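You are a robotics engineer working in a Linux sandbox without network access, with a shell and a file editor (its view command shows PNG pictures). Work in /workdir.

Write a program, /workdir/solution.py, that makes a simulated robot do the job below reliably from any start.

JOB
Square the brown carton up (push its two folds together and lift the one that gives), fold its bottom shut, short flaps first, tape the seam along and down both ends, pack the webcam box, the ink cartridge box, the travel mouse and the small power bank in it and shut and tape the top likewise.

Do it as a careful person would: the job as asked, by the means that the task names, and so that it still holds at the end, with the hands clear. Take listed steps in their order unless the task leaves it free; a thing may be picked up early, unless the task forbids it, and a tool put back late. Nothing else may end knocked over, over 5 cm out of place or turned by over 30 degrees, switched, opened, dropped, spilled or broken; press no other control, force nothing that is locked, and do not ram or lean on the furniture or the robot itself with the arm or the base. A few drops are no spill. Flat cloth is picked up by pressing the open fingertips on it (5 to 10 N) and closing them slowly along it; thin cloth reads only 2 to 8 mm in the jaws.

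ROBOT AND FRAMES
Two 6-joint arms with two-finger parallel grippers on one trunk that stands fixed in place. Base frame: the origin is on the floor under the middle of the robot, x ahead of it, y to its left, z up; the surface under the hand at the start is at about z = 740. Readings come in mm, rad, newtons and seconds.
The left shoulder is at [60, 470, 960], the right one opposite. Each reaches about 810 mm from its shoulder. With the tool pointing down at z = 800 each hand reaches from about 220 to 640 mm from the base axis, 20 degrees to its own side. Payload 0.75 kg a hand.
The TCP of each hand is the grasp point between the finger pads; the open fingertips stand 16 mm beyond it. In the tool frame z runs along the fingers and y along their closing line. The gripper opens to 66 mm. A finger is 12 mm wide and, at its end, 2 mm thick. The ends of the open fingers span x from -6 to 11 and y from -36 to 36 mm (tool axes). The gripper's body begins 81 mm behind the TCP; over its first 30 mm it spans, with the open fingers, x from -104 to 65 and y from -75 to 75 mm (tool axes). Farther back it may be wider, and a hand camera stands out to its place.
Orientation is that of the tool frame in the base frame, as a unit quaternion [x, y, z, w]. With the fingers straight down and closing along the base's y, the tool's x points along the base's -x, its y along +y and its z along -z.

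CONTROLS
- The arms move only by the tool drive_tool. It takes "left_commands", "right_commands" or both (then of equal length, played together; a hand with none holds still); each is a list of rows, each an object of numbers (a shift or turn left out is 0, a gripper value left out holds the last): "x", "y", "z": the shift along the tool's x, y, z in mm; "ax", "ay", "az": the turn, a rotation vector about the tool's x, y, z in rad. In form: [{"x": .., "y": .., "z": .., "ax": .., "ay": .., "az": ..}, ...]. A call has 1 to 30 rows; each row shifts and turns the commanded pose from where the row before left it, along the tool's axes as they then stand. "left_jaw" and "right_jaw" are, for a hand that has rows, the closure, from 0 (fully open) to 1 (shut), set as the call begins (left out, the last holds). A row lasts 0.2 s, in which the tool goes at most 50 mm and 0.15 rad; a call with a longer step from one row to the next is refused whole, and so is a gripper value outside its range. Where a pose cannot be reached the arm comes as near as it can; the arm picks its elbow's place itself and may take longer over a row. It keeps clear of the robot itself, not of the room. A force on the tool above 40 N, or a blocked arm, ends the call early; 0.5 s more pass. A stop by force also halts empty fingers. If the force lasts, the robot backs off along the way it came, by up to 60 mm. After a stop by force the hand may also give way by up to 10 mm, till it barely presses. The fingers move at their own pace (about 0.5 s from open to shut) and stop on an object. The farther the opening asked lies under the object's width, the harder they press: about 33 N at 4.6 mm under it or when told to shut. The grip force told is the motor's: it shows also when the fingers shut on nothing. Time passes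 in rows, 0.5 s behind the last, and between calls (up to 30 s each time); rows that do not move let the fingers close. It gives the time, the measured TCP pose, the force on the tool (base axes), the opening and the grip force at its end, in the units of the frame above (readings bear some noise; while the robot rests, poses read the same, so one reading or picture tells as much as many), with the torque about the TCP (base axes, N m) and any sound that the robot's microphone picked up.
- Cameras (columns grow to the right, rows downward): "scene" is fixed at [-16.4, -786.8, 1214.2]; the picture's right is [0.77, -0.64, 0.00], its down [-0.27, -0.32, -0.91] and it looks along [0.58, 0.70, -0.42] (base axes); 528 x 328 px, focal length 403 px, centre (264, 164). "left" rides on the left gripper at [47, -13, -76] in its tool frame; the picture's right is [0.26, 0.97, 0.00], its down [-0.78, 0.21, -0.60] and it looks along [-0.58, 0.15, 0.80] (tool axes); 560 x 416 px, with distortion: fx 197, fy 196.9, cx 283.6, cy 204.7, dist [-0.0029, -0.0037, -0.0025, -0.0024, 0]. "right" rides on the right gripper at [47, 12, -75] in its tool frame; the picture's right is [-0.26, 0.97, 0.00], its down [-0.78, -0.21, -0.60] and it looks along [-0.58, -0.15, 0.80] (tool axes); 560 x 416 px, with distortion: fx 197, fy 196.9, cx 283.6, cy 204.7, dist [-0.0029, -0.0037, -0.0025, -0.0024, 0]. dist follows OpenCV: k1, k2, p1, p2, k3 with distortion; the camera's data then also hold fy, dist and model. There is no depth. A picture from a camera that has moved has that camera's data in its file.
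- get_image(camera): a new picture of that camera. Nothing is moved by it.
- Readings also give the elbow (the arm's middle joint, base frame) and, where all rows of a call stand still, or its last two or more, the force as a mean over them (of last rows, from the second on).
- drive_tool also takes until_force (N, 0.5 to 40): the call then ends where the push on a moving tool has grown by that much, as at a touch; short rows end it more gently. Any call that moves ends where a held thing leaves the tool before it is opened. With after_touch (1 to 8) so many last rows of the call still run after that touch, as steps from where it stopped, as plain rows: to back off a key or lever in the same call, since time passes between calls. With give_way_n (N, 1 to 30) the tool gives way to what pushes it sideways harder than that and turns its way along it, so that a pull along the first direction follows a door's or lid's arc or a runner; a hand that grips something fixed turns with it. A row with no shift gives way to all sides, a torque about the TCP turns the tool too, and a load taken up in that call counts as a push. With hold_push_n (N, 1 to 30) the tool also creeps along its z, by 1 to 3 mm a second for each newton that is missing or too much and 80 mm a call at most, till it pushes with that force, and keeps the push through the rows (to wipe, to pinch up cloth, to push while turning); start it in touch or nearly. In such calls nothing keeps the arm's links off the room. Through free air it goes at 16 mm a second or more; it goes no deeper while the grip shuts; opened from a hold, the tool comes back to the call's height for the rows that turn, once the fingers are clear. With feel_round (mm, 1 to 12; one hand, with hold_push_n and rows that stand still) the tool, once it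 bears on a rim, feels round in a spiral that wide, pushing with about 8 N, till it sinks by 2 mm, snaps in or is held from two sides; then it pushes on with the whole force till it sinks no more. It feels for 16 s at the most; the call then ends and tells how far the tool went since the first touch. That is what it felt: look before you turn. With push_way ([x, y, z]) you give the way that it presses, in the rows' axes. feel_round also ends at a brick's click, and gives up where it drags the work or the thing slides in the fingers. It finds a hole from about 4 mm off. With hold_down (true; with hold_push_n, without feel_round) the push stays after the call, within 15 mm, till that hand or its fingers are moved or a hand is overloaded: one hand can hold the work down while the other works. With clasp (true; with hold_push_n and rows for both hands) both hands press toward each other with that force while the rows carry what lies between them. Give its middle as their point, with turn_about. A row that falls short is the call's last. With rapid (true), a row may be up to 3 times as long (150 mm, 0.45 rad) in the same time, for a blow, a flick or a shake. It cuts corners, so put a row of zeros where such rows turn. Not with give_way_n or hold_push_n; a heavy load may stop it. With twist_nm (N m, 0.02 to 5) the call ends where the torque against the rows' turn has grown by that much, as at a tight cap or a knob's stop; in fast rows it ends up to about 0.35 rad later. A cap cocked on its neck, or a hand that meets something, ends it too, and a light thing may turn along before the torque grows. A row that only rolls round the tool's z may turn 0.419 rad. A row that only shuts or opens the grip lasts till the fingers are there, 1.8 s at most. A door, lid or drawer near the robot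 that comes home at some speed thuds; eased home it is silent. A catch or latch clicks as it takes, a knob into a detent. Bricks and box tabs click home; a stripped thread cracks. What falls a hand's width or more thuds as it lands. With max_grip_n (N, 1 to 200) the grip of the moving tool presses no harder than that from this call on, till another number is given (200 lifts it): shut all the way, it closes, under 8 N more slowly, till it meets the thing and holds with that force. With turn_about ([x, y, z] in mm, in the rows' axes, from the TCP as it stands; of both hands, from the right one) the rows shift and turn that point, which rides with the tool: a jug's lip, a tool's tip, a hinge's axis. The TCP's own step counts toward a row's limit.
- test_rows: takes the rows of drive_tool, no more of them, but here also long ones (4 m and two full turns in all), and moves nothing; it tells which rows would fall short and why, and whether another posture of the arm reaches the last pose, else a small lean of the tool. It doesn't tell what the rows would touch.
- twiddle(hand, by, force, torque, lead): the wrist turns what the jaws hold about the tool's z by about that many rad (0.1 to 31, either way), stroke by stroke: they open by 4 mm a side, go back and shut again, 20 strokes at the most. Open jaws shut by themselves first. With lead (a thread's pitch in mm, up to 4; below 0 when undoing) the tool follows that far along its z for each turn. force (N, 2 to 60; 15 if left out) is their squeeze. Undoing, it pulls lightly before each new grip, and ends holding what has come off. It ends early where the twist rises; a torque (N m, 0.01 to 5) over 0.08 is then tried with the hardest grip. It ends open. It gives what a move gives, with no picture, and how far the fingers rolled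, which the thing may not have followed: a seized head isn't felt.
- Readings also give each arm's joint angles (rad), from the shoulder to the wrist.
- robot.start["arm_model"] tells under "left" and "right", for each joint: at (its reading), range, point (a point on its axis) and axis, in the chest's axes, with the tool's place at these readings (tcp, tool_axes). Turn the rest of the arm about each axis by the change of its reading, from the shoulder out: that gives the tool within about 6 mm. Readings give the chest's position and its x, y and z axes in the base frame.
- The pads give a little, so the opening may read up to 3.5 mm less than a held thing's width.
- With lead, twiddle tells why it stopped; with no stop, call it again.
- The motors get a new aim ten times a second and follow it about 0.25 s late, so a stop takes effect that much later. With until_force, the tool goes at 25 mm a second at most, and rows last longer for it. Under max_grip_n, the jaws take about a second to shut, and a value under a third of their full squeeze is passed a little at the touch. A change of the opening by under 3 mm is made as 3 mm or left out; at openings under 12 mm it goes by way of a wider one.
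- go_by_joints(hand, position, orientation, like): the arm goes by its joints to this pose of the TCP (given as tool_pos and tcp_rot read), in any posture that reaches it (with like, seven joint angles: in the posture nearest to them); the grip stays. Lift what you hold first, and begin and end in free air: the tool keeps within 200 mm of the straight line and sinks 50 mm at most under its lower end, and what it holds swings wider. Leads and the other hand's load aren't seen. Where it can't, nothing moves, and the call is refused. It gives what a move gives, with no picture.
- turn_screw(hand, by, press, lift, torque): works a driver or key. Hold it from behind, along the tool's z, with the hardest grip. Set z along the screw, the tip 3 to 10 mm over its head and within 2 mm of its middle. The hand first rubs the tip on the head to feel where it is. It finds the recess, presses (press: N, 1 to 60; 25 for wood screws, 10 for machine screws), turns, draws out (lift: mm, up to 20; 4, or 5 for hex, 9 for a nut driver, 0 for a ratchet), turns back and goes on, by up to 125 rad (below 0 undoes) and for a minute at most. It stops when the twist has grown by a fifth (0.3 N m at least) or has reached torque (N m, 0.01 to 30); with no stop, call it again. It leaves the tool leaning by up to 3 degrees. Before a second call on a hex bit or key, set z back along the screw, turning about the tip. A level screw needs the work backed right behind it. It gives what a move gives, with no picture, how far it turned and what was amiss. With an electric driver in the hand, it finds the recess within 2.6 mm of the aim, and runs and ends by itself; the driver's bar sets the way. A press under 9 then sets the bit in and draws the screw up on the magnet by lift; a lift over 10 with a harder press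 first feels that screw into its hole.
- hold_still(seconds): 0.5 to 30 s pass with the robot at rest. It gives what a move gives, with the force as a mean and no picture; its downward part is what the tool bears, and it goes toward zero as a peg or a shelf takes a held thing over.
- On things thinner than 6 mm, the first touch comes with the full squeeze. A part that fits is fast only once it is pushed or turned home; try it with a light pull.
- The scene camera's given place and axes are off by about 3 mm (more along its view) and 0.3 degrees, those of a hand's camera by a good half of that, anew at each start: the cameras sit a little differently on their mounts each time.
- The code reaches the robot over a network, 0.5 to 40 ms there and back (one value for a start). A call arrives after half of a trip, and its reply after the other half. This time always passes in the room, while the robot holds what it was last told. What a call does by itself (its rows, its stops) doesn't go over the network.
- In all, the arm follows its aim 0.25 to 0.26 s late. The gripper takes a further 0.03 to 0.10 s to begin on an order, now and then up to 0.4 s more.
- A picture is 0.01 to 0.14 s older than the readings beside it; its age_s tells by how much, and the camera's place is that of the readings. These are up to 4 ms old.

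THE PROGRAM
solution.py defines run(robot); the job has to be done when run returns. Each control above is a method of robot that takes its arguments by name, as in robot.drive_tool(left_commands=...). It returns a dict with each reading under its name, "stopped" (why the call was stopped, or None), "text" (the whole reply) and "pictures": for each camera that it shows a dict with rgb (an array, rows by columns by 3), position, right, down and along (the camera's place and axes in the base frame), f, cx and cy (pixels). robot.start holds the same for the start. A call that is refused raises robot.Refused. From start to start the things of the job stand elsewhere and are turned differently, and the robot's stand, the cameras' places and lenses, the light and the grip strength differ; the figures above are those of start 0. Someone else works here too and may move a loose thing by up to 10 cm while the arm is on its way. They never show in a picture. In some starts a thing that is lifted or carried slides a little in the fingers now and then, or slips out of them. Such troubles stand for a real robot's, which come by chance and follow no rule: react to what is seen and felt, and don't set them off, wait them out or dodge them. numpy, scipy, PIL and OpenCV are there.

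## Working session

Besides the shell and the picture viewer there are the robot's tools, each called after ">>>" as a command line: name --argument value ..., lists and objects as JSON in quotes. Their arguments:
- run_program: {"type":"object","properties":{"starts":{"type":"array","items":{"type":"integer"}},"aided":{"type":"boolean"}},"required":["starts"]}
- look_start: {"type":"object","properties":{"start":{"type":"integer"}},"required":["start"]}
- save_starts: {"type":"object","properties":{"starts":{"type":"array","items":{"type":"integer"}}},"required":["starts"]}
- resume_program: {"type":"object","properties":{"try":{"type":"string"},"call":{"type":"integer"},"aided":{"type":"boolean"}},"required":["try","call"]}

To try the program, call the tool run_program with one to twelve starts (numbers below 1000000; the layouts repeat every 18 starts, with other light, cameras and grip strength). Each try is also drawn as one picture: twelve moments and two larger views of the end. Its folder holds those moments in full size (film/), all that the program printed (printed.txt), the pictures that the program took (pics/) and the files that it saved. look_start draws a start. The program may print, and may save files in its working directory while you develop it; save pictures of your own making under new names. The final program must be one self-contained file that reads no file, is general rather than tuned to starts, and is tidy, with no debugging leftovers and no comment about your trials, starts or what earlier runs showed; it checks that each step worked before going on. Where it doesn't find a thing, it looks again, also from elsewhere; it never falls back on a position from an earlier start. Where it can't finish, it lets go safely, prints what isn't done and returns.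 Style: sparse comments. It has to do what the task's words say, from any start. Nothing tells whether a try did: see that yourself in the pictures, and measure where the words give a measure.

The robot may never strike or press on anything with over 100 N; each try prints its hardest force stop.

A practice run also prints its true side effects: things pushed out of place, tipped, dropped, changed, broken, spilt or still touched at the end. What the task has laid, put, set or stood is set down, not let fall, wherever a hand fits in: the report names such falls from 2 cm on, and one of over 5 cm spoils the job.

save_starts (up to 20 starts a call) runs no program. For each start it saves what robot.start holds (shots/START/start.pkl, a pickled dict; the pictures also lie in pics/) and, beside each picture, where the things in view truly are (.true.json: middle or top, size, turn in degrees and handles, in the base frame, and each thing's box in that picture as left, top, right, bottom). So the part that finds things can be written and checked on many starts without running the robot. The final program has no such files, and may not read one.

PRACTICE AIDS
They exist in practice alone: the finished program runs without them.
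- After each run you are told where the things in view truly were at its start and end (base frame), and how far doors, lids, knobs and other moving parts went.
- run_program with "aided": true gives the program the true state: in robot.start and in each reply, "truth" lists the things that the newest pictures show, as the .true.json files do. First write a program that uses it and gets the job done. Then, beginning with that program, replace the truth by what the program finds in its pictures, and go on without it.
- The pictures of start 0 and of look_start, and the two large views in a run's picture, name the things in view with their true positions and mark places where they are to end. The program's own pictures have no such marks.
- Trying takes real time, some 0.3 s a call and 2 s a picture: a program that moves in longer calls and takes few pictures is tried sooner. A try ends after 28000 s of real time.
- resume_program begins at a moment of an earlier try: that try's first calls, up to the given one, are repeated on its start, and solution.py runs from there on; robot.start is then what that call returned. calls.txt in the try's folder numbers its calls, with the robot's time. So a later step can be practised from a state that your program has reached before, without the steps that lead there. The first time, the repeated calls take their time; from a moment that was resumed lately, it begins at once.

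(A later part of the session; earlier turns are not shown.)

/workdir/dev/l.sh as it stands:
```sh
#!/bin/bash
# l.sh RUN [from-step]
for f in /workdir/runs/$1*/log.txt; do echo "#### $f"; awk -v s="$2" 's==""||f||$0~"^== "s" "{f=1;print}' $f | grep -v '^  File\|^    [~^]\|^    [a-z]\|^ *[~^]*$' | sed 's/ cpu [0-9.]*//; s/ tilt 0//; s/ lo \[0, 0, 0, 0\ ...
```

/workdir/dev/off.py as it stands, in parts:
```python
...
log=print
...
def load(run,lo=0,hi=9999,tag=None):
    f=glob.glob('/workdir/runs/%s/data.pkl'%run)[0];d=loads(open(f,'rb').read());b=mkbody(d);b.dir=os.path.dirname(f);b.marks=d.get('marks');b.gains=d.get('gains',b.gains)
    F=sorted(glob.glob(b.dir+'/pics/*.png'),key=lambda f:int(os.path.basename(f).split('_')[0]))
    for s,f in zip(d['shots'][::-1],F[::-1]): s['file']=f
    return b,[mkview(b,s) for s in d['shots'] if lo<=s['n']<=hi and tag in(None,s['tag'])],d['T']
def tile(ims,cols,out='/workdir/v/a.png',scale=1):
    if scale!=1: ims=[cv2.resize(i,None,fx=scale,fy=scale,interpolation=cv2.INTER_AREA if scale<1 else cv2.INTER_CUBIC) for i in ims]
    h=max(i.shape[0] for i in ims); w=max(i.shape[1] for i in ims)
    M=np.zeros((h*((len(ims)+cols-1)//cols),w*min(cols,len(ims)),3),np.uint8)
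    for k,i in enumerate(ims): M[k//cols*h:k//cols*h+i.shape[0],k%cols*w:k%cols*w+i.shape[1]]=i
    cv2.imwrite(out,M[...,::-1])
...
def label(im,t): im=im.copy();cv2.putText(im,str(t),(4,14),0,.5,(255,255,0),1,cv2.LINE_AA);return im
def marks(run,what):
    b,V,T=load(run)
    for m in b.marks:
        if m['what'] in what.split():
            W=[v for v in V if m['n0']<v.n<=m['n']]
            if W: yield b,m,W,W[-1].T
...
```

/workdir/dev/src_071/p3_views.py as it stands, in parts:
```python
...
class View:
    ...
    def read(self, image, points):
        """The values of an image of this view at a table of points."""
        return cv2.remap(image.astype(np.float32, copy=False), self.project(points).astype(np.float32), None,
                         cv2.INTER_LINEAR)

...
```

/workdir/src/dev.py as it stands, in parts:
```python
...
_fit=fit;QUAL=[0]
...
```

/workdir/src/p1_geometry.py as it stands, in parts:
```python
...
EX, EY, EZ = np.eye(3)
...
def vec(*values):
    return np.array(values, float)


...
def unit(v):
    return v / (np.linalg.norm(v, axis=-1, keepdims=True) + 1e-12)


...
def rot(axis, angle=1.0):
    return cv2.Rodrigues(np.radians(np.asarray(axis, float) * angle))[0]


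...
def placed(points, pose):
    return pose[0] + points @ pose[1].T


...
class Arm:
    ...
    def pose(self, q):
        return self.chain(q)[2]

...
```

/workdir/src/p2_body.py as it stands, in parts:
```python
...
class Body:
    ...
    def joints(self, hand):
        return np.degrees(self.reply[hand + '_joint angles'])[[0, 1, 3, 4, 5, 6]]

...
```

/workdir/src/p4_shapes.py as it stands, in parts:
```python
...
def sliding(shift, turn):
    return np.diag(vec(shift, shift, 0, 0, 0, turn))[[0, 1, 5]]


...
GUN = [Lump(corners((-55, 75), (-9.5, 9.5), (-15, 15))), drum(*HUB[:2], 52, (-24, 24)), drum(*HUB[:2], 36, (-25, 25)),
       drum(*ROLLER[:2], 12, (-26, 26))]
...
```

```bash
cd /workdir; for s in 36 49; do dev/l.sh 075_start$s seal | awk '/^== tip/{exit}{print}' | cut -c1-190 | head -32; dev/l.sh 075_start$s seal2 | head -12| cut -c1-190; done; dev/l.sh 075_start41 seal2 | cut -c1-190
```

```text
#### /workdir/runs/075_start36/log.txt

== seal call 267 clock 349.7 real 701
 271 355s gun at [ 399.6 -568.7] -1 true [395.0,-573.0,769.0]
 287 384s locate q 0.76 [389.3 -87. 866.5] yaw -32.4 sh 90 up [90,90,88,92]  err [2.4 2.6] -0.2
 289 384s gun q 0.10 seen [114. -66.8 76.3] model [117.1 -6.4 56.4] piv 51/33 lean 3 side -20 op 22  err true [113. -68. 79.] box [2. 3.] -0.2
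 294 389s gun q 0.54 seen [162.8 -1.5 0.6] model [153.5 -1.7 8.4] piv 33/33 lean -4 side 0 op 22  err true [150. -2. 12.] box [-1. 4.] 0.7
 297 394s roll [124,-22,-8,[-8,0]] False [103.4 -6.7 -37.7] op 24 F [ 6. -4. -12.]
 298 396s roll [124,8.0,-8,[-8,0]] True [101.8 -1.1 -6.7] op 24 F [ 5. -5. -11.]
 304 400s gun q 0.54 seen [111. 6. 36.2] model [118.8 -0.8 38.3] piv 33/35 lean -3 side 5 op 22  err true [94. 2. 43.] box [-15. 12.] 0.7
 306 404s roll [90,12,-1,[0,-15]] False [99.8 -2.4 6.8] op 22 F [ 1. -0. 3.]
 307 406s roll [25,12,0,[0,-15]] True [38. 2.8 6.1] op 22 F [9. 4. 4.]
 310 410s gun q 0.36 seen [23.8 -6. 5.8] model [21.8 2.1 5.9] piv 35/33 lean 4 side -1 op 22  err true [18. -2. 13.] box [-2. 4.] 0.8
 311 412s roll [-34.0,12,0,[0,-15]] True [-19.4 0.5 6.6] op 22 F [8. 6. 5.]
 313 412s gun q 0.34 seen [-17.6 -0.3 6.5] model [-19.1 -1.7 6.6] piv 33/33 lean 4 side 2 op 22  err true [-24. 4. 14.] box [-1. 6.] -0.2
 314 415s roll [-101.0,12,0,[0,-15]] True [-87.3 2.5 7.6] op 22 F [5. 5. 4.]
 316 415s gun q 0.44 seen [-89.8 -1.1 7.2] model [-93.9 -0.3 7.6] piv 33/33 lean 5 side 2 op 22  err true [-93. 7. 13.] box [5. 3.] -1.4
 317 416s roll [-115.0,12,0,[0,-15]] True [-101.7 -1. 7.9] op 22 F [ 1. -2. 2.]
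 325 429s gun q 0.48 seen [-155.8 17.8 -19. ] model [-142.5 10.9 -7. ] piv 33/35 lean 78 side 2 op 22  err true [-148. 16. -4.] box [1. 2.] 0.2
 329 434s roll [-124,-18,82,[12,0]] True [-76.7 -3.6 -1.1] op 22 F [-2. 13. -8.]
 330 436s roll [-124,-44,82,[12,0]] True [-73.2 -2.3 -13.6] op 22 F [-2. 11. -3.]
 332 436s gun q 0.56 seen [-72. -4.5 -4.2] model [-73.7 -1.9 -13.6] piv 35/34 lean 89 side -2 op 22  err true [-67. -5. 15.] box [1. 2.] 0.7
 333 437s roll [-124,-70,82,[14,0]] False [-70.9 -0.9 -29. ] op 23 F [-3. 3. 6.]
 !! 336 445.2 ['heard: snap']
 349 472s shear q 0.43 [388.2 -82.6 866.5] yaw -31.8 sh 90 up [90,90,88,92]  err [0.2 3.3] -0.1 sh 92 [90. 90. 90. 90.]
 349 472s flaps q 0.46 [387.6 -82.2 866.5] yaw -31.5 sh 90 up [84,9,76,70]
 BAD err [-0.4 3.8 0.1] 0.2 true [388. -85.9 866.4] yaw -31.7 sh 92 up [90,90,90,90] lo [0,0,1,0]
 353 478s tape [1]
#### /workdir/runs/075_start36/log.txt

== seal2 call 635 clock 826.0 real 1550
 639 831s gun at [ 395.6 -568.1] -3 true [391.0,-573.0,769.0]
 657 862s locate q 0.78 [388.4 -32.3 792.3] yaw -29.5 sh 88 up [90,90,90,90] lo [90,90,90,90]  err [2.7 2. ] -0.3
 659 862s gun q 0.06 seen [111.7 -71. 73.8] model [113.6 -11. 53.6] piv 51/33 lean 4 side -20 op 22  err true [111. -71. 75.] box [3. 2.] -0.3
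 664 867s gun q 0.52 seen [147.2 -1.3 3.4] model [147.8 -1.8 2.2] piv 33/33 lean -8 side -1 op 22  err true [146. -1. 5.] box [2. 3.] -0.4
 !! 668 873.8 ['heard: rip,snap,rip']
 668 874s SETBACK the tape has torn @ shut:1762 seal:1951 seal:1715 tape_far_end:1634
 !! 672 877.0 ['heard: snap']
 686 907s flaps q 0.52 [385.5 -29.7 792.3] yaw -29.2 sh 88 up [132,11,51,53] lo [90,90,90,90]
 BAD err [1.2 3.3 0. ] 0.3 true [384.3 -33. 792.3] yaw -29.4 sh 88 up [88,88,53,52] lo [90,90,90,90]
#### /workdir/runs/075_start49/log.txt

== seal call 244 clock 302.3 real 624
 248 307s gun at [ 368.3 -473.8] 9 true [373.0,-469.0,769.0]
 263 336s locate q 0.64 [382.4 -73.9 866.5] yaw -28.7 sh 90 up [90,90,90,90]  err [ 0.5 -5.6] -1.5
 265 336s gun q 0.55 seen [114.1 -39.9 65. ] model [113.7 -3.5 55.2] piv 51/41 lean 2 side -11 op 22  err true [114. -47. 68.] box [ 0. -6.] -1.5
 270 341s gun q 0.55 seen [146.3 2.7 4.5] model [145.1 5.5 5.8] piv 41/40 lean -8 side -2 op 22  err true [149. -7. 7.] box [ 3. -6.] -3.4
 273 346s roll [124,-22,-8,[-8,0]] True [ 98.1 -0.8 -22.4] op 23 F [ 8. -2. -10.]
 274 347s roll [124,-8.0,-8,[-8,0]] True [97.6 0.5 -9. ] op 23 F [ 7. -2. -12.]
 279 351s gun q 0.57 seen [103.8 6.1 34.5] model [102.2 -0.1 37.9] piv 40/41 lean -0 side 4 op 22  err true [109. -2. 38.] box [ 3. -7.] -3.6
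 283 356s roll [90,12,-1,[0,-15]] True [102.5 3. 8.3] op 22 F [4. 0. 9.]
 284 358s roll [25,12,0,[0,-15]] True [38.5 6. 8.4] op 22 F [ 7. 3. 10.]
 287 362s gun q 0.49 seen [32.7 -4.9 9. ] model [36.8 6.8 8.4] piv 41/38 lean 1 side -1 op 22  err true [39. -7. 13.] box [ 3. -10.] -3.4
 288 365s roll [-43.0,12,0,[0,-15]] True [-28.5 1.4 8.6] op 22 F [ 7. 3. 10.]
 290 365s gun q 0.43 seen [-31.4 -0.9 9. ] model [-28.3 0.5 8.6] piv 38/38 lean 2 side 2 op 22  err true [-29. 2. 13.] box [ 3. -9.] -3.4
 291 368s roll [-96.0,12,0,[0,-15]] True [-81.4 0.2 8.7] op 22 F [ 6. 4. 10.]
 293 368s gun q 0.57 seen [-82.4 5.5 8.9] model [-81.7 1.4 8.7] piv 38/39 lean 3 side 3 op 22  err true [-81. 4. 12.] box [ 3. -10.] -3.4
 294 370s roll [-118.0,12,0,[0,-15]] True [-105.1 2.5 8.6] op 22 F [2. 0. 6.]
 302 382s gun q 0.40 seen [-140.7 -9. -11.7] model [-144. 2.1 -8.5] piv 39/36 lean 81 side 0 op 22  err true [-145. 5. -14.] box [ 1. -6.] -2.8
 305 386s roll [-124,-18,82,[12,0]] True [-109.8 1.2 -20.6] op 22 F [-13. 16. -10.]
 306 387s roll [-124,-44,82,[12,0]] True [-108.5 0.9 -35.1] op 22 F [-10. 3. 1.]
 308 387s gun q 0.59 seen [-121.8 -1.3 -44.8] model [-118.8 1.6 -35.1] piv 36/35 lean 81 side -1 op 22  err true [-125. 9. -48.] box [ 2. -10.] -2.6
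 309 389s roll [-124,-69.0,82,[14,0]] False [-105.8 1.7 -59.9] op 23 F [-12. 7. -2.]
 !! 310 393.4 ['heard: snap']
 324 423s shear q 0.47 [393.3 -69.4 866.5] yaw -27.5 sh 90 up [90,90,90,90]  err [-1.2 -5.1] -1.6 sh 92 [90. 90. 90. 90.]
 324 423s flaps q 0.53 [393.4 -69.5 866.5] yaw -27.1 sh 90 up [93,99,77,86]
 BAD err [-1.1 -5.3 0. ] -1.2 true [394.5 -64.2 866.5] yaw -25.9 sh 92 up [90,90,90,90] lo [0,0,2,0]
 328 429s tape [1]
#### /workdir/runs/075_start49/log.txt

== seal2 call 578 clock 724.6 real 1337
 582 730s gun at [ 364.3 -480.9] 13 true [369.0,-477.0,769.0]
 595 756s locate q 0.70 [372.8 -22. 792.4] yaw -32.5 sh 90 up [90,90,88,92] lo [90,90,90,90]  err [-0.6 -4.6] -1.2
 597 756s gun q 0.65 seen [113.5 -35.5 60. ] model [114.2 -8.3 53.1] piv 51/43 lean 2 side -8 op 22  err true [113. -40. 62.] box [-1. -5.] -1.2
 601 760s gun q 0.55 seen [151.4 0.1 7.7] model [150. 3.6 8.8] piv 43/42 lean -7 side -1 op 22  err true [150. -4. 11.] box [-2. -3.] -2.5
 !! 604 766.0 ['heard: rip,snap,rip']
 604 766s SETBACK the tape has torn @ shut:1762 seal:1951 seal:1715 tape_far_end:1634
 !! 608 769.2 ['heard: snap']
 621 798s flaps q 0.55 [374.1 -21.7 792.4] yaw -32.0 sh 90 up [130,91,55,53] lo [90,90,90,90]
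 BAD err [ 1.6 -5.9 0.1] -0.4 true [372.5 -15.8 792.3] yaw -31.5 sh 89 up [90,88,53,52] lo [90,90,90,90]
#### /workdir/runs/075_start41/log.txt

== seal2 call 621 clock 823.6 real 1452
 625 828s gun at [ 350.4 -539.2] 24 true [352.0,-538.0,769.0]
 639 855s locate q 0.62 [372.7 -23.7 792.5] yaw -34.1 sh 88 up [90,90,88,88] lo [90,90,90,90]  err [-2.7 0.3] -1.1
 641 855s gun q 0.52 seen [119.8 -16.8 62.7] model [117. -7.6 58.8] piv 51/48 lean 4 side -3 op 22  err true [114. -16. 60.] box [-3. 0.] -1.1
 646 860s gun q 0.40 seen [143.6 0.2 7.2] model [148.1 0.2 6.9] piv 48/49 lean -10 side -0 op 22  err true [145. -3. 4.] box [-3. 0.] -1.3
 648 865s roll [124,-22,-8,[-8,0]] True [ 96.3 -4. -35.6] op 24 F [ 7. -3. -11.]
 649 866s roll [124,6.0,-8,[-8,0]] False [94.7 -0.1 -8.5] op 25 F [ 8. -3. -11.]
 !! 653 871.0 ['heard: snap']
 655 871s gun q 0.44 seen [96.3 -4.2 32.4] model [100.8 -0.5 36.7] piv 49/48 lean -4 side 2 op 22  err true [104. -8. 31.] box [-3. 0.] -1.8
 659 876s roll [90,12,-1,[0,-15]] True [100.7 0.2 12.7] op 22 F [3. 2. 7.]
 660 878s roll [25,12,0,[0,-15]] True [40.6 3.9 12.1] op 22 F [6. 4. 7.]
 663 882s gun q 0.35 seen [ 47.6 -20.3 13. ] model [39.4 4.8 12.1] piv 48/41 lean 4 side -6 op 22  err true [45. -4. 12.] box [-2. -1.] -1.2
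 !! 664 885.1 ['heard: rip,rip']
 664 885s roll [-50.0,12,0,[0,-15]] True [-34.2 0.1 11.6] op 22 F [6. 6. 7.]
 666 885s gun q 0.37 seen [-28.8 -6.7 11.5] model [-34.2 0.1 11.6] piv 41/39 lean 4 side -0 op 22  err true [-30. -2. 12.] box [-2. -1.] -1.2
 667 888s roll [-106.0,12,0,[0,-15]] True [-91.3 -2.6 12. ] op 22 F [-1. -5. 4.]
 669 888s gun q 0.48 seen [-86.3 -3.9 12. ] model [-90.6 -2.7 12. ] piv 39/38 lean 4 side 1 op 22  err true [-86. 2. 13.] box [-3. -0.] -1.0
 670 889s roll [-124.0,12,0,[0,-15]] True [-106. -1.3 11.8] op 22 F [ 0. -8. 3.]
 677 899s gun q 0.29 seen [-153.6 17.1 8.8] model [-148. 2.6 -5.2] piv 38/43 lean 70 side 4 op 22  err true [-148. 9. 0.] box [-3. -1.] -1.3
 680 904s roll [-124,-18,66,[12,0]] False [-90. 1.5 -9.3] op 27 F [-8. 20. -8.]
 681 905s roll [-124,-44,66,[12,0]] False [-83.4 2.6 -26.3] op 28 F [-7. 17. -6.]
 683 905s SETBACK the tape gun is not seen in the hand @ shut:1762 seal:1951 seal:1717 tape_near_end:1676 sight:1574 see_gun_in_hand:1921 see_gun_in_hand:1555
 !! 689 917.0 ['heard: snap']
 700 939s flaps q 0.50 [371.7 -21.3 792.5] yaw -32.3 sh 88 up [83,48,76,76] lo [90,90,90,90]
 BAD err [-4.1 1.7 0.2] 0.2 true [375.7 -23. 792.3] yaw -32.5 sh 88 up [90,90,90,90] lo [90,90,90,90]
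 704 944s tape [1]
== tidy call 708 clock 947.0 real 1695
 712 950s gun at [ 343.6 -541.8] 24 true [346.0,-541.0,769.0]
DONE [375.1 -22.5 792.5] yaw -32.7 sh 88 up [90,90,90,90] lo [90,90,90,90]
end call 712 clock 950.3 real 1701
```

```bash
cd /workdir; cat dev/pics.py dev/zoom.py; ls runs/075_start41/pics | tail -22; ls runs/075_start41/film; sed -n '640,672p' runs/075_start49/calls.txt | cut -c1-150 | head -5; sed -n '600,610p' runs/075_start49/calls.txt | cut -c1-250
```

```text
exec(open('/workdir/dev/off.py').read())
"pics.py RUN cols scale n n n..."
N=[]
for a in sys.argv[4:]: N+=list(range(int(a.split('-')[0]),int(a.split('-')[-1])+1))
b,V,T=load(sys.argv[1],min(N),max(N))
tile([label(v.rgb,v.n) for v in V if v.n in N],int(sys.argv[2]),scale=float(sys.argv[3]))
exec(open('/workdir/dev/off.py').read())
"zoom.py RUN x0,y0,x1,y1 scale cols n..."
x0,y0,x1,y1=map(int,sys.argv[2].split(','));N=[int(a) for a in sys.argv[5:]]
b,V,T=load(sys.argv[1],min(N),max(N));S=float(sys.argv[3])
tile([label(cv2.resize(np.clip(v.rgb[y0:y1,x0:x1]*1.6,0,255).astype(np.uint8),None,fx=S,fy=S,interpolation=cv2.INTER_CUBIC),v.n) for v in V if v.n in N],int(sys.argv[4]))
728_right.json
728_right.png
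729_scene.json
729_scene.png
731_left.json
731_left.png
732_right.json
732_right.png
733_scene.json
733_scene.png
735_left.json
735_left.png
736_right.json
736_right.png
737_scene.json
737_scene.png
739_left.json
739_left.png
740_right.json
740_right.png
741_scene.json
741_scene.png
00_0s.png
01_358s.png
02_625s.png
03_757s.png
04_784s.png
05_796s.png
06_805s.png
07_837s.png
08_885s.png
09_905s.png
10_944s.png
11_950s.png
640 819.1 s drive_tool
641 820.3 s drive_tool
642 820.3 s get_image
643 821.2 s drive_tool
644 821.2 s get_image
600 760.2 s get_image
601 760.2 s get_image
602 762.4 s drive_tool
603 763.3 s drive_tool
604 766.0 s drive_tool
605 766.0 s get_image
606 766.0 s get_image
607 766.0 s get_image
608 769.2 s drive_tool
609 772.5 s drive_tool
610 775.3 s drive_tool
```

View /workdir/runs/075_start41/film.png

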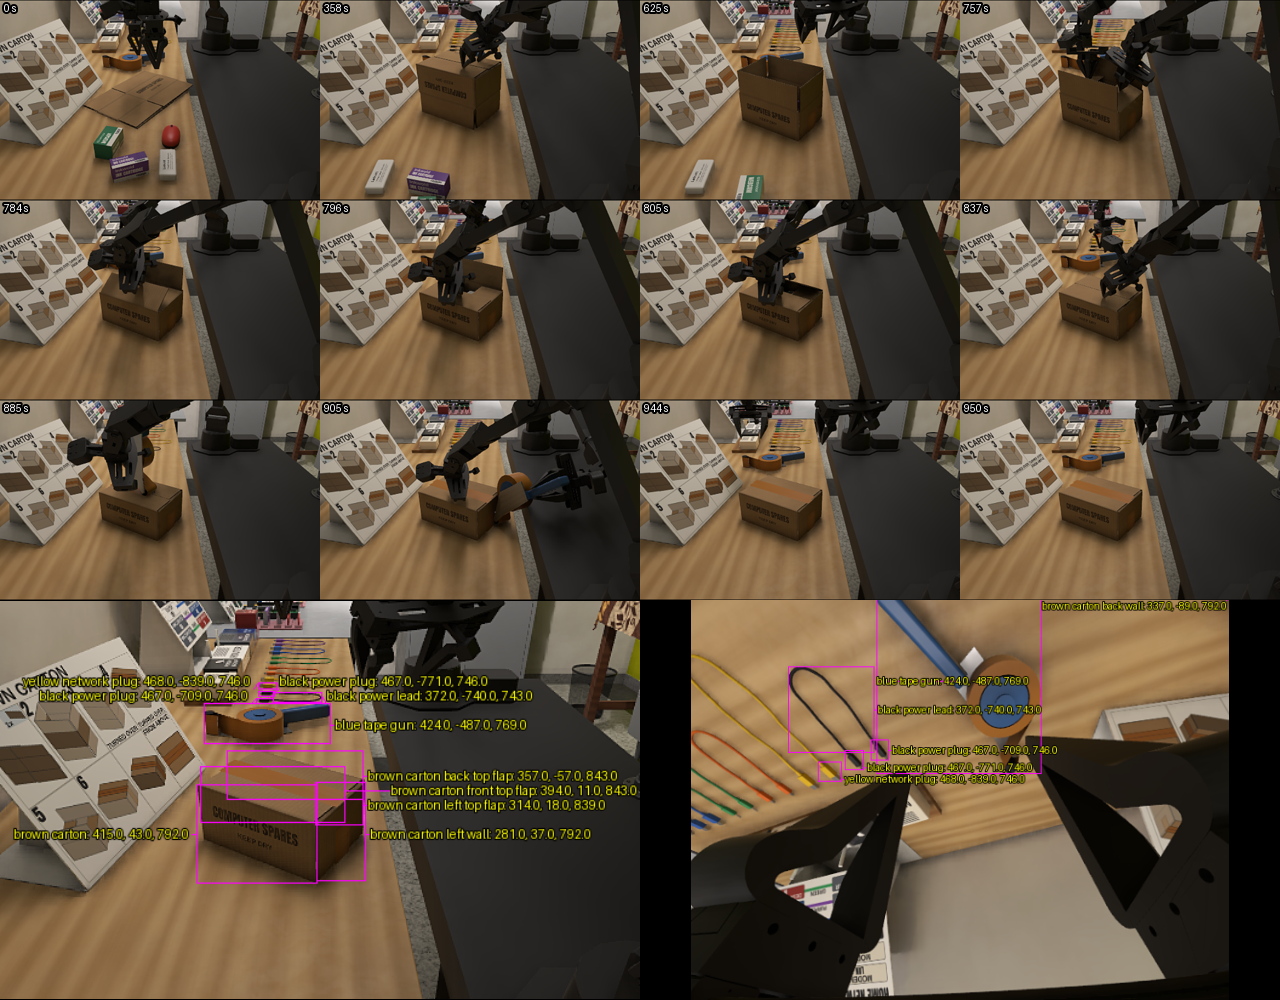

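```bash
cd /workdir; export OMP_NUM_THREADS=1 OPENBLAS_NUM_THREADS=1; cat dev/off.py; cat > dev/faces.py <<'EOF'
exec(open('/workdir/dev/off.py').read())
"faces.py RUN[:n,n] ...  unfolded far wall/top/near wall from each view at tape marks (or at calls n)"
def faces(c):
    y=np.arange(-80,81,1.)
    g=lambda P:placed(P,c.pose)+50.5*EZ
    far=np.array([[(113,b,z) for z in np.arange(-101,0,1.)] for b in y]);top=np.array([[(x,b,3) for x in np.arange(112,-112,-1.)] for b in y]);near=np.array([[(-113,b,z) for z in np.arange(0,-101,-1.)] for b in y])
    return [(g(P),c.pose[1]@n) for P,n in((far,EX),(top,EZ),(near,-EX))]
def strip(v,c):
    out=[]
    for P,n in faces(c):
        ok=unit(v.position-P[80,50])@n>0.08
        out.append(v.read(v.rgb,P)*ok*(0.5+0.5*v.read(v.clear,P))[...,None])
    return np.clip(255*(np.concatenate(out,axis=1)*v.gain/200)**0.7,0,255).astype(np.uint8)
if __name__=='__main__':
  ims=[]
  for a in sys.argv[1:]:
    run=a.split(':')[0];M=marks(run)
    for n in (map(int,a.split(':')[1].split(',')) if ':' in a else [m['n'] for m in M if m['what']=='tape']):
        m=min(M,key=lambda m:abs(m['n']-n));b,V,T=load(run,n-2,n)
        ims+=[label(strip(v,m['carton']),'%s %d %s'%(run[-2:],v.n,v.camera[0])) for v in V]
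  tile(ims,3)
EOF
python dev/faces.py 075_start36 075_start38 075_start41 075_start43 075_start45 075_start49
```

```text
import glob,pickle,sys,time,os
for f in sorted(glob.glob('/workdir/src/p[0-9]*.py')): exec(compile(open(f).read(),f,'exec'))
exec(compile(open('/workdir/src/dev.py').read(),'dev.py','exec'))
log=print
class FakeRobot:
    def __init__(s,start): s.start=start
def mkbody(d):
    b=Body(FakeRobot(d['start']))
    for a,(o,m) in zip(b.arms.values(),d['cal']): a.offsets,a.mount=o,m
    b.scene_mount=d['cal'][2]
    return b
def mkview(b,s):
    b.reply=s['reply'];p=dict(s['pic']);p['rgb']=cv2.imdecode(p['rgb'],1) if 'rgb' in p else cv2.imread(s['file'])[...,::-1].copy();v=View(b,s['camera'],p);v.T=s['T'];v.n=s['n'];v.n0=s.get('n0');v.tag=s['tag'];return v
def load(run,lo=0,hi=9999,tag=None):
    f=glob.glob('/workdir/runs/%s/data.pkl'%run)[0];d=loads(open(f,'rb').read());b=mkbody(d);b.dir=os.path.dirname(f);b.marks=d.get('marks');b.gains=d.get('gains',b.gains)
    F=sorted(glob.glob(b.dir+'/pics/*.png'),key=lambda f:int(os.path.basename(f).split('_')[0]))
    for s,f in zip(d['shots'][::-1],F[::-1]): s['file']=f
    return b,[mkview(b,s) for s in d['shots'] if lo<=s['n']<=hi and tag in(None,s['tag'])],d['T']
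def tile(ims,cols,out='/workdir/v/a.png',scale=1):
    if scale!=1: ims=[cv2.resize(i,None,fx=scale,fy=scale,interpolation=cv2.INTER_AREA if scale<1 else cv2.INTER_CUBIC) for i in ims]
    h=max(i.shape[0] for i in ims); w=max(i.shape[1] for i in ims)
    M=np.zeros((h*((len(ims)+cols-1)//cols),w*min(cols,len(ims)),3),np.uint8)
    for k,i in enumerate(ims): M[k//cols*h:k//cols*h+i.shape[0],k%cols*w:k%cols*w+i.shape[1]]=i
    cv2.imwrite(out,M[...,::-1])
def line(im,v,P,col=(255,255,0),closed=True,S=1):
    p=v.project(np.asarray(P,float))
    if (p>-9000).all(): cv2.polylines(im,[(((p+.5)*S-.5)*16).round().astype(np.int32)],closed,col,1,cv2.LINE_AA,4)
def drawbox(im,v,t,col=(255,255,0),S=1):
    h=vec(*t['size'])/2;R=rot(EZ,t['yaw']);c=vec(*t['centre'])
    for z in(-1,1): line(im,v,c+vec((-1,-1,z),(1,-1,z),(1,1,z),(-1,1,z))*h@R.T,col,S=S)

def overlay(v,lumps,pose,col=(255,255,0),im=None,screens=()):
    im=v.rgb.copy() if im is None else im
    for p in v.project(trace(v,lumps,pose,screens)[0]).round().astype(int): im[p[1],p[0]]=col
    return im
def label(im,t): im=im.copy();cv2.putText(im,str(t),(4,14),0,.5,(255,255,0),1,cv2.LINE_AA);return im
def marks(run,what):
    b,V,T=load(run)
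    for m in b.marks:
        if m['what'] in what.split():
            W=[v for v in V if m['n0']<v.n<=m['n']]
            if W: yield b,m,W,W[-1].T
def true_item(T,item):
    t=T.get(item.name)
    return t and replace(item,pose=(vec(*t['centre'][:2],740),rot(EZ,t['yaw']+90*(t['size'][0]<t['size'][1]))))Traceback (most recent call last):
  File "/workdir/dev/faces.py", line 17, in <module>
    run=a.split(':')[0];M=marks(run)
                          ~~~~~^^^^^
TypeError: marks() missing 1 required positional argument: 'what'
```

View /workdir/v/a.png

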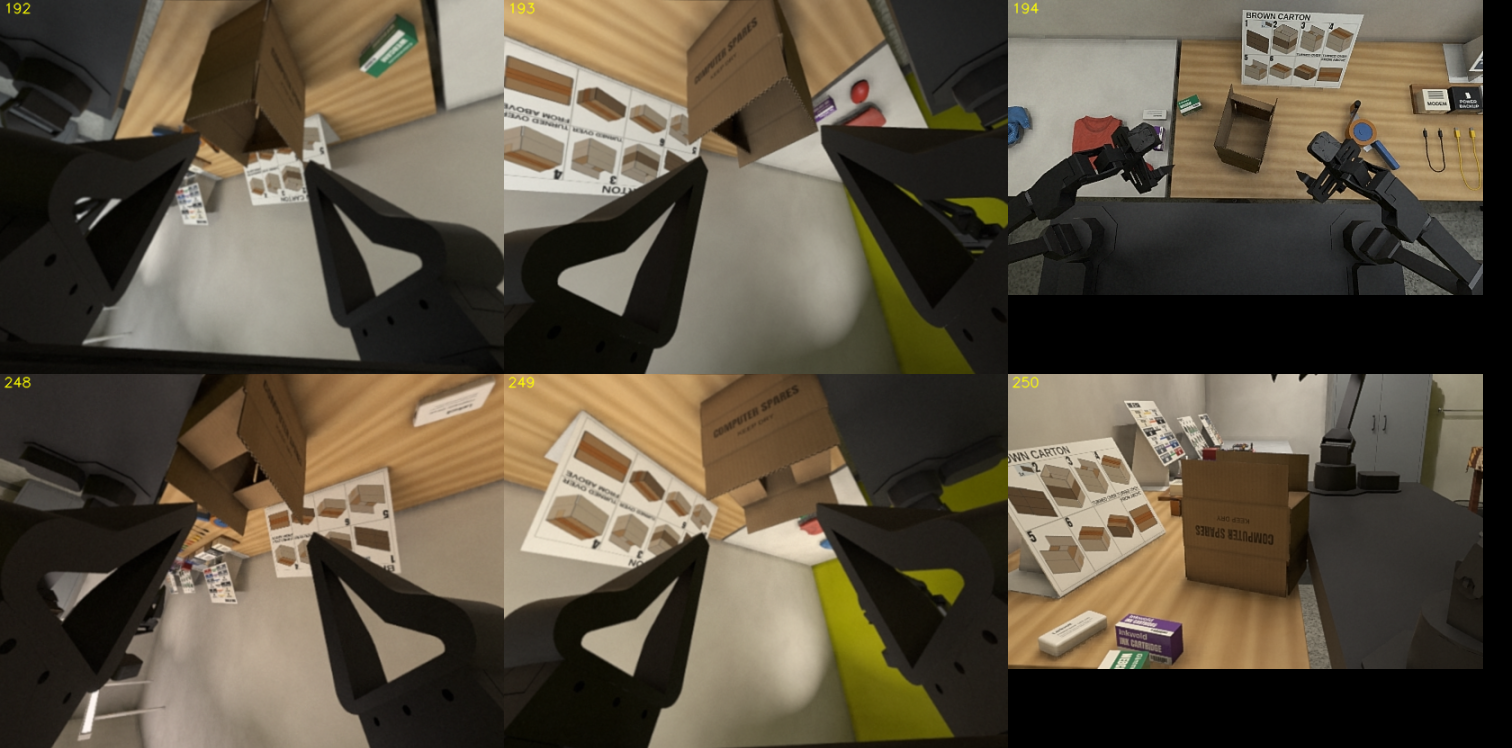

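```bash
cd /workdir; export OMP_NUM_THREADS=1 OPENBLAS_NUM_THREADS=1; sed -i "s/M=marks(run)/M=load(run,0,0)[0].marks/" dev/faces.py; python dev/faces.py 075_start36 075_start38 075_start41 075_start43 075_start45 075_start49 && echo ok
```

```text
ok
```

View /workdir/v/a.png

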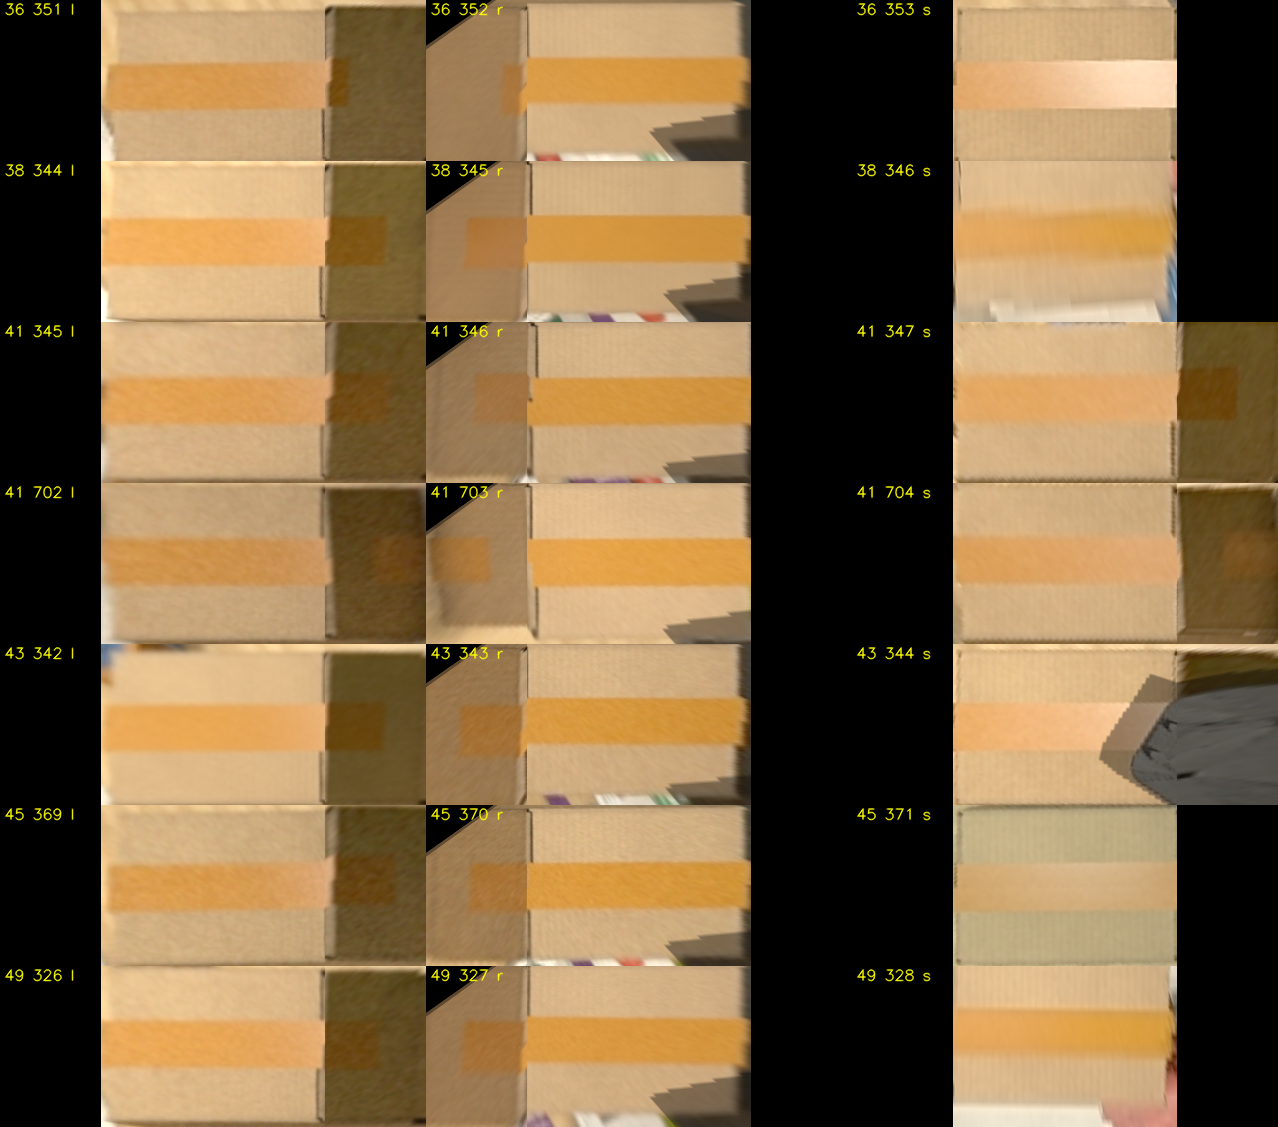

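```bash
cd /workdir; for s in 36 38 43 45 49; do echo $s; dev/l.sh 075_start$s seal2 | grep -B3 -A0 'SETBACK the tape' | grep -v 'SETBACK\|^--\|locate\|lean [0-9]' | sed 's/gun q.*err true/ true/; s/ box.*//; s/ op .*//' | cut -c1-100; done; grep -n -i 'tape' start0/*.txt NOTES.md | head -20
```

```text
36
 664 867s  true [146. -1. 5.]
 !! 668 873.8 ['heard: rip,snap,rip']
 753 988s  true [152. -2. 12.]
 !! 757 994.4 ['heard: rip,snap,rip,snap,rip']
 841 1107s  true [151. 1. 7.]
 !! 845 1113.4 ['heard: rip,snap,rip']
 930 1227s  true [142. -4. 13.]
 934 1234s roll [124,-22,-8,[-8,0]] True [ 97.2 -4.8 -38.5]
 !! 935 1235.0 ['heard: snap,rip']
 1024 1351s  true [147. 4. 14.]
 !! 1028 1358.0 ['heard: rip,snap,rip']
38
 608 835s  true [148. -1. 4.]
 !! 612 842.0 ['heard: rip,snap,rip']
 !! 701 963.4 ['heard: rip,rip']
 701 963s roll [124,-22,-8,[-8,0]] True [ 98.3 -9.6 -40.4]
 !! 702 964.8 ['heard: snap,rip']
 785 1077s  true [148. 4. 10.]
 !! 787 1081.9 ['heard: rip,rip,snap,rip']
 870 1195s  true [148. 0. 10.]
 873 1201s roll [124,-22,-8,[-8,0]] True [ 93.3 -7.3 -40.1]
 !! 874 1202.4 ['heard: snap,rip']
 970 1333s  true [151. -6. 6.]
 !! 972 1338.3 ['heard: rip,snap,rip']
43
 !! 647 869.6 ['heard: rip,rip']
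 647 870s roll [124,-22,-8,[-8,0]] True [ 90.5 -4.9 -39.5]
 !! 648 871.0 ['heard: snap,rip']
 !! 733 983.7 ['heard: rip,rip']
 733 984s roll [124,-22,-8,[-8,0]] True [ 93. -5.6 -40. ]
 !! 734 985.0 ['heard: snap,rip']
45
 638 833s  true [139. 2. 3.]
 642 840s roll [124,-22,-8,[-8,0]] True [ 98.7 -0.5 -32.4]
 !! 643 841.4 ['heard: snap,rip']
 728 954s  true [139. 6. 11.]
 !! 732 960.1 ['heard: rip,snap,rip']
 818 1072s  true [138. 9. 7.]
 !! 822 1079.0 ['heard: rip,rip,snap,rip']
 920 1210s  true [126. 11. 14.]
 !! 924 1216.0 ['heard: rip,snap,rip,snap,rip']
 1010 1329s  true [128. 1. 9.]
 !! 1014 1335.8 ['heard: rip,snap,rip']
49
 601 760s  true [150. -4. 11.]
 !! 604 766.0 ['heard: rip,snap,rip']
 686 876s  true [148. 1. 11.]
 !! 690 882.8 ['heard: rip,snap,rip']
 770 990s  true [147. 0. 11.]
 !! 773 996.3 ['heard: rip,snap,rip']
 852 1104s  true [146. -7. 10.]
 854 1108s roll [124,-22,-8,[-8,0]] True [ 96.5 -8.1 -41. ]
 !! 855 1109.7 ['heard: snap,rip']
 940 1220s  true [147. -7. 11.]
 !! 944 1226.5 ['heard: rip,snap,rip']
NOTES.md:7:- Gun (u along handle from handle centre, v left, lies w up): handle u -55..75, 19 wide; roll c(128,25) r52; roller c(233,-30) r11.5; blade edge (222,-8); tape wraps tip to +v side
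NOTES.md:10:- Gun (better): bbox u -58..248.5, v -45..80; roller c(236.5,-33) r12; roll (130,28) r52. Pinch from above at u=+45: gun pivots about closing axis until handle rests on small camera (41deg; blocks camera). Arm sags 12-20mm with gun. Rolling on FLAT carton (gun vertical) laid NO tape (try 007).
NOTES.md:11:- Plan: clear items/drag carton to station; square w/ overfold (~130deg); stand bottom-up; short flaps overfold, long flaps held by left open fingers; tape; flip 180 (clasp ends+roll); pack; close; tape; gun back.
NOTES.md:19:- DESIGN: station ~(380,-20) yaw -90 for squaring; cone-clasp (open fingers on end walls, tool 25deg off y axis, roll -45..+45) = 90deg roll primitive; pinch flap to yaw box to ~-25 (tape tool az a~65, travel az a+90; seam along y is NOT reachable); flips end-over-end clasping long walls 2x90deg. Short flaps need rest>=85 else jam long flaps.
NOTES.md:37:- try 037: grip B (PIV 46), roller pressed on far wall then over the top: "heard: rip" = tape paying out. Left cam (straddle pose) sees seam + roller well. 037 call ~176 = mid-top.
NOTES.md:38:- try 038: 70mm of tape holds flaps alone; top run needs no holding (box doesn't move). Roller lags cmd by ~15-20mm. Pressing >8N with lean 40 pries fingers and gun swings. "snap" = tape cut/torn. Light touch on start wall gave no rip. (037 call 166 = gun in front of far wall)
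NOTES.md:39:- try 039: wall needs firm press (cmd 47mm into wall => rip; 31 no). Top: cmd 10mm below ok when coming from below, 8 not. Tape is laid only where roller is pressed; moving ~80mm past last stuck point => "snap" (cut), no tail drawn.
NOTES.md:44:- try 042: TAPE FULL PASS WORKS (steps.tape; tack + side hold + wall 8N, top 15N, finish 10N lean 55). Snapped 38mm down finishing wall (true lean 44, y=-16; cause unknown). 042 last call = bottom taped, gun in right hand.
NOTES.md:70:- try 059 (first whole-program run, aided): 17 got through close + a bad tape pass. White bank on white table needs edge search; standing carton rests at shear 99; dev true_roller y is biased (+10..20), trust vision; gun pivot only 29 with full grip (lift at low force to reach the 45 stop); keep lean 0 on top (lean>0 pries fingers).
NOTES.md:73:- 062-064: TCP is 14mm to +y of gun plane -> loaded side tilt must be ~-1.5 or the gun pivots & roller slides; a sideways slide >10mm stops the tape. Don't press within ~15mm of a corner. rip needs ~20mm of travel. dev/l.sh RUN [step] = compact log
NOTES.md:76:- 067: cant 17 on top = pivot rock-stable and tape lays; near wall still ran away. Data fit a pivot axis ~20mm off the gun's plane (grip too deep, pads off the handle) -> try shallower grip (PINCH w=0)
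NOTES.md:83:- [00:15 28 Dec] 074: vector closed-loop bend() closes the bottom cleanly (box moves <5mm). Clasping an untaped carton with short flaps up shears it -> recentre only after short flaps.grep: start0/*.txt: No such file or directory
```

```bash
cd /workdir; export OMP_NUM_THREADS=1 OPENBLAS_NUM_THREADS=1; cat > dev/h1.py <<'EOF'
exec(open('/workdir/dev/off.py').read())
import re
for run in sys.argv[1:]:
    L=open(glob.glob('/workdir/runs/%s/log.txt'%run)[0]).read().split('\n')
    for i,l in enumerate(L):
        m=re.match(r'\s+(\d+) \S+ gun at \[\s*(\S+)\s+(\S+)\s*\] (\S+)',l)
        if not m: continue
        nx=[k for k in L[i:i+8] if 'gun q' in k]
        if not nx: continue
        n=int(m[1]);b,V,T=load(run,n+1,n+9);v=[v for v in V if v.camera=='right'][0]
        g=(vec(float(m[2]),float(m[3]),769),rot(EZ,float(m[4])))
        g0,q0=_fit([v],GUN,g,sliding(12,5))
        g1,q1=_fit([v],GUN,g0,np.diag(vec(8,8,10,0,0,3))[[0,1,2,5]])
        t=v.T.get('blue tape gun')
        h=b.arms['right'].pose(v.joints['right']+b.arms['right'].offsets)
        print(run[-2:],n,'q %.2f %.2f'%(q0,q1),'flat',t and (g0[0]-t['handles'][0])@g0[1],'free',t and (g1[0]-t['handles'][0])@g1[1],re.search(r'piv.*op \d+',nx[0])[0])
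EOF
python dev/h1.py 075_start36 075_start38 075_start41 075_start43 075_start45 075_start49
```

```text
36 271 q 0.83 0.83 flat [7.  2.2 0. ] free [6.9 1.8 0.8] piv 51/33 lean 3 side -20 op 22
36 639 q 0.83 0.83 flat [6.6 3.  0. ] free [ 6.7  2.9 -1.4] piv 51/33 lean 4 side -20 op 22
36 731 q 0.83 0.83 flat [7.3 2.3 0. ] free [ 7.9  2.1 -0.2] piv 51/32 lean 2 side -22 op 22
36 819 q 0.83 0.83 flat [6.6 2.9 0. ] free [ 6.9  2.  -0.2] piv 51/33 lean 2 side -21 op 22
36 907 q 0.83 0.83 flat [6.7 2.5 0. ] free [6.8 3.1 0.2] piv 51/34 lean 3 side -19 op 22
36 1002 q 0.84 0.84 flat [7.4 2.3 0. ] free [7.4 2.2 0.7] piv 51/30 lean 3 side -24 op 22
38 265 q 0.81 0.82 flat [-1.9 -2.3  0. ] free [-1.7 -2.   2. ] piv 51/42 lean 3 side -9 op 22
38 588 q 0.81 0.82 flat [-1.7 -1.5  0. ] free [-1.9 -2.2  2. ] piv 51/36 lean 4 side -16 op 22
38 676 q 0.81 0.83 flat [-2.4 -0.7  0. ] free [-2.1 -1.2  3.1] piv 51/38 lean 2 side -14 op 22
38 765 q 0.81 0.82 flat [-2.3 -2.1  0. ] free [-2.3 -1.3  3. ] piv 51/35 lean 3 side -17 op 22
38 849 q 0.79 0.81 flat [-1.6 -1.3  0. ] free [-1.7 -1.1  3.2] piv 51/32 lean 3 side -20 op 22
38 948 q 0.81 0.83 flat [-2.7 -2.3  0. ] free [-2.6 -2.   2. ] piv 51/38 lean 3 side -13 op 22
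41 269 q 0.78 0.82 flat [-3.8  0.8  0. ] free [-3.3  0.2  5.3] piv 51/51 lean 3 side 0 op 22
41 625 q 0.77 0.82 flat [-4.4  0.3  0. ] free [-3.9 -0.3  4.5] piv 51/48 lean 4 side -3 op 22
43 269 q 0.81 0.81 flat [ 1.1 -1.1  0. ] free [ 1.5 -1.4  1. ] piv 51/42 lean 3 side -9 op 22
43 624 q 0.81 0.82 flat [ 0.9 -1.1  0. ] free [ 1.  -0.7  1.4] piv 51/31 lean 3 side -21 op 22
43 710 q 0.81 0.81 flat [ 0.6 -2.4  0. ] free [ 0.7 -1.8  0.2] piv 51/33 lean 3 side -20 op 22
43 795 q 0.83 0.82 flat [ 1.2 -1.8  0. ] free [ 1.3 -1.8  1.5] piv 51/38 lean 3 side -15 op 22
45 294 q 0.81 0.81 flat [2.5 1.9 0. ] free [2.5 1.9 0. ] piv 51/37 lean 6 side -12 op 22
45 618 q 0.79 0.79 flat [3.3 2.4 0. ] free [3.3 2.4 0.7] piv 51/42 lean 5 side -8 op 22
45 706 q 0.81 0.81 flat [2.9 2.5 0. ] free [3.2 1.9 2. ] piv 51/40 lean 7 side -10 op 22
45 795 q 0.81 0.80 flat [2.8 2.  0. ] free [2.8 2.4 0.8] piv 51/32 lean 4 side -17 op 22
45 897 q 0.80 0.81 flat [2.5 1.  0. ] free [2.5 1.8 0.9] piv 51/38 lean 11 side -13 op 22
45 988 q 0.82 0.81 flat [2.6 2.3 0. ] free [2.8 2.3 1.5] piv 51/35 lean 8 side -16 op 22
49 248 q 0.80 0.81 flat [-5.8 -3.1  0. ] free [-5.7 -3.4  1.9] piv 51/41 lean 2 side -11 op 22
49 582 q 0.81 0.82 flat [-6.3 -2.   0. ] free [-6.  -2.6  2. ] piv 51/43 lean 2 side -8 op 22
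49 666 q 0.80 0.81 flat [-6.2 -3.2  0. ] free [-5.8 -3.2  1.2] piv 51/44 lean 2 side -8 op 22
49 752 q 0.79 0.81 flat [-6.3 -3.2  0. ] free [-6.1 -2.8  2.3] piv 51/39 lean 3 side -13 op 22
49 834 q 0.81 0.81 flat [-6.7 -2.2  0. ] free [-6.3 -2.6  1.9] piv 51/41 lean 3 side -10 op 22
49 920 q 0.81 0.81 flat [-6.3 -3.   0. ] free [-5.8 -3.   1.5] piv 51/40 lean 2 side -12 op 22
```

```bash
cd /workdir; export OMP_NUM_THREADS=1 OPENBLAS_NUM_THREADS=1; dev/l.sh 075_start43 | tail -24 | cut -c1-180; python dev/pics.py 075_start41 3 0.85 676 677 682 683 684 685 686
```

```text
== seal2 call 791 clock 1055.2 real 1860
 795 1060s gun at [ 435.5 -404.1] -7 true [435.0,-403.0,769.0]
 808 1086s locate q 0.79 [378.4 -20.1 792.3] yaw -30.7 sh 89 up [90,90,90,88] lo [90,90,90,90]  err [2.3 2. ] 0.7
 810 1086s gun q 0.50 seen [110.8 -62. 70.7] model [112.6 -17.2 58.2] piv 51/38 lean 3 side -15 op 22  err true [107. -60. 72.] box [2. 2.] 0.7
 814 1090s gun q 0.49 seen [156.4 -0.1 0.4] model [148.8 -0.1 8.6] piv 38/38 lean -5 side 0 op 22  err true [145. 2. 11.] box [2. 2.] 0.2
 816 1094s roll [124,-22,-8,[-8,0]] True [ 97.1 -6.1 -39.3] op 25 F [ 7. -3. -12.]
 817 1096s roll [124,9.0,-8,[-8,0]] False [95.5 -1.8 -8.3] op 26 F [ 10. -3. -12.]
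 !! 820 1099.5 ['heard: snap']
 823 1100s gun q 0.53 seen [94.1 8.2 43.7] model [101.3 -1.6 41.5] piv 38/41 lean -4 side 5 op 22  err true [93. 9. 45.] box [2. 2.] 0.7
 827 1106s roll [90,12,-1,[0,-15]] True [104.9 4.9 9.6] op 22 F [ 1. -2. 12.]
 828 1108s roll [25,12,0,[0,-15]] True [44.8 5.6 10. ] op 22 F [ 6. 4. 13.]
 831 1112s gun q 0.48 seen [36.7 -5.1 12. ] model [47.6 5.7 10.1] piv 41/38 lean -1 side -1 op 22  err true [36. -5. 13.] box [-1. 4.] 0.8
 !! 832 1114.9 ['heard: rip,rip']
 832 1115s roll [-47.0,12,0,[0,-15]] True [-30.8 2. 10. ] op 22 F [ 4. 4. 13.]
 834 1115s gun q 0.44 seen [-40.9 -2.5 11.4] model [-30.9 1.6 10. ] piv 38/37 lean -0 side 1 op 22  err true [-42. -4. 13.] box [-1. 4.] 0.7
 835 1117s roll [-91.0,12,0,[0,-15]] True [-73.8 1.9 10.1] op 22 F [ 5. 4. 13.]
 837 1117s gun q 0.50 seen [-82.1 -1.9 11.1] model [-74.2 2.7 10.1] piv 37/35 lean 0 side 1 op 22  err true [-84. -4. 12.] box [-1. 4.] 1.5
 838 1119s roll [-113.0,12,0,[0,-15]] True [-109.9 -15.7 -12.9] op 22 F [-2. 1. -2.]
 !! 839 1124.3 ['heard: snap']
 846 1131s gun q 0.55 seen [-137.1 0.9 1.7] model [-144.5 2. -5.5] piv 35/35 lean 84 side 2 op 22  err true [-149. -1. -12.] box [-2. 3.] 1.1
 !! 847 1132.6 ['right hand out of reach,approached as far as the arm can: row 1 (row 1: the arm would meet the robo']
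 847 1133s SETBACK a pose was out of reach @ shut:1762 seal:1951 seal:1717 tape_near_end:1674 hover:1616
end call 850 clock 1132.6 real 2019
```

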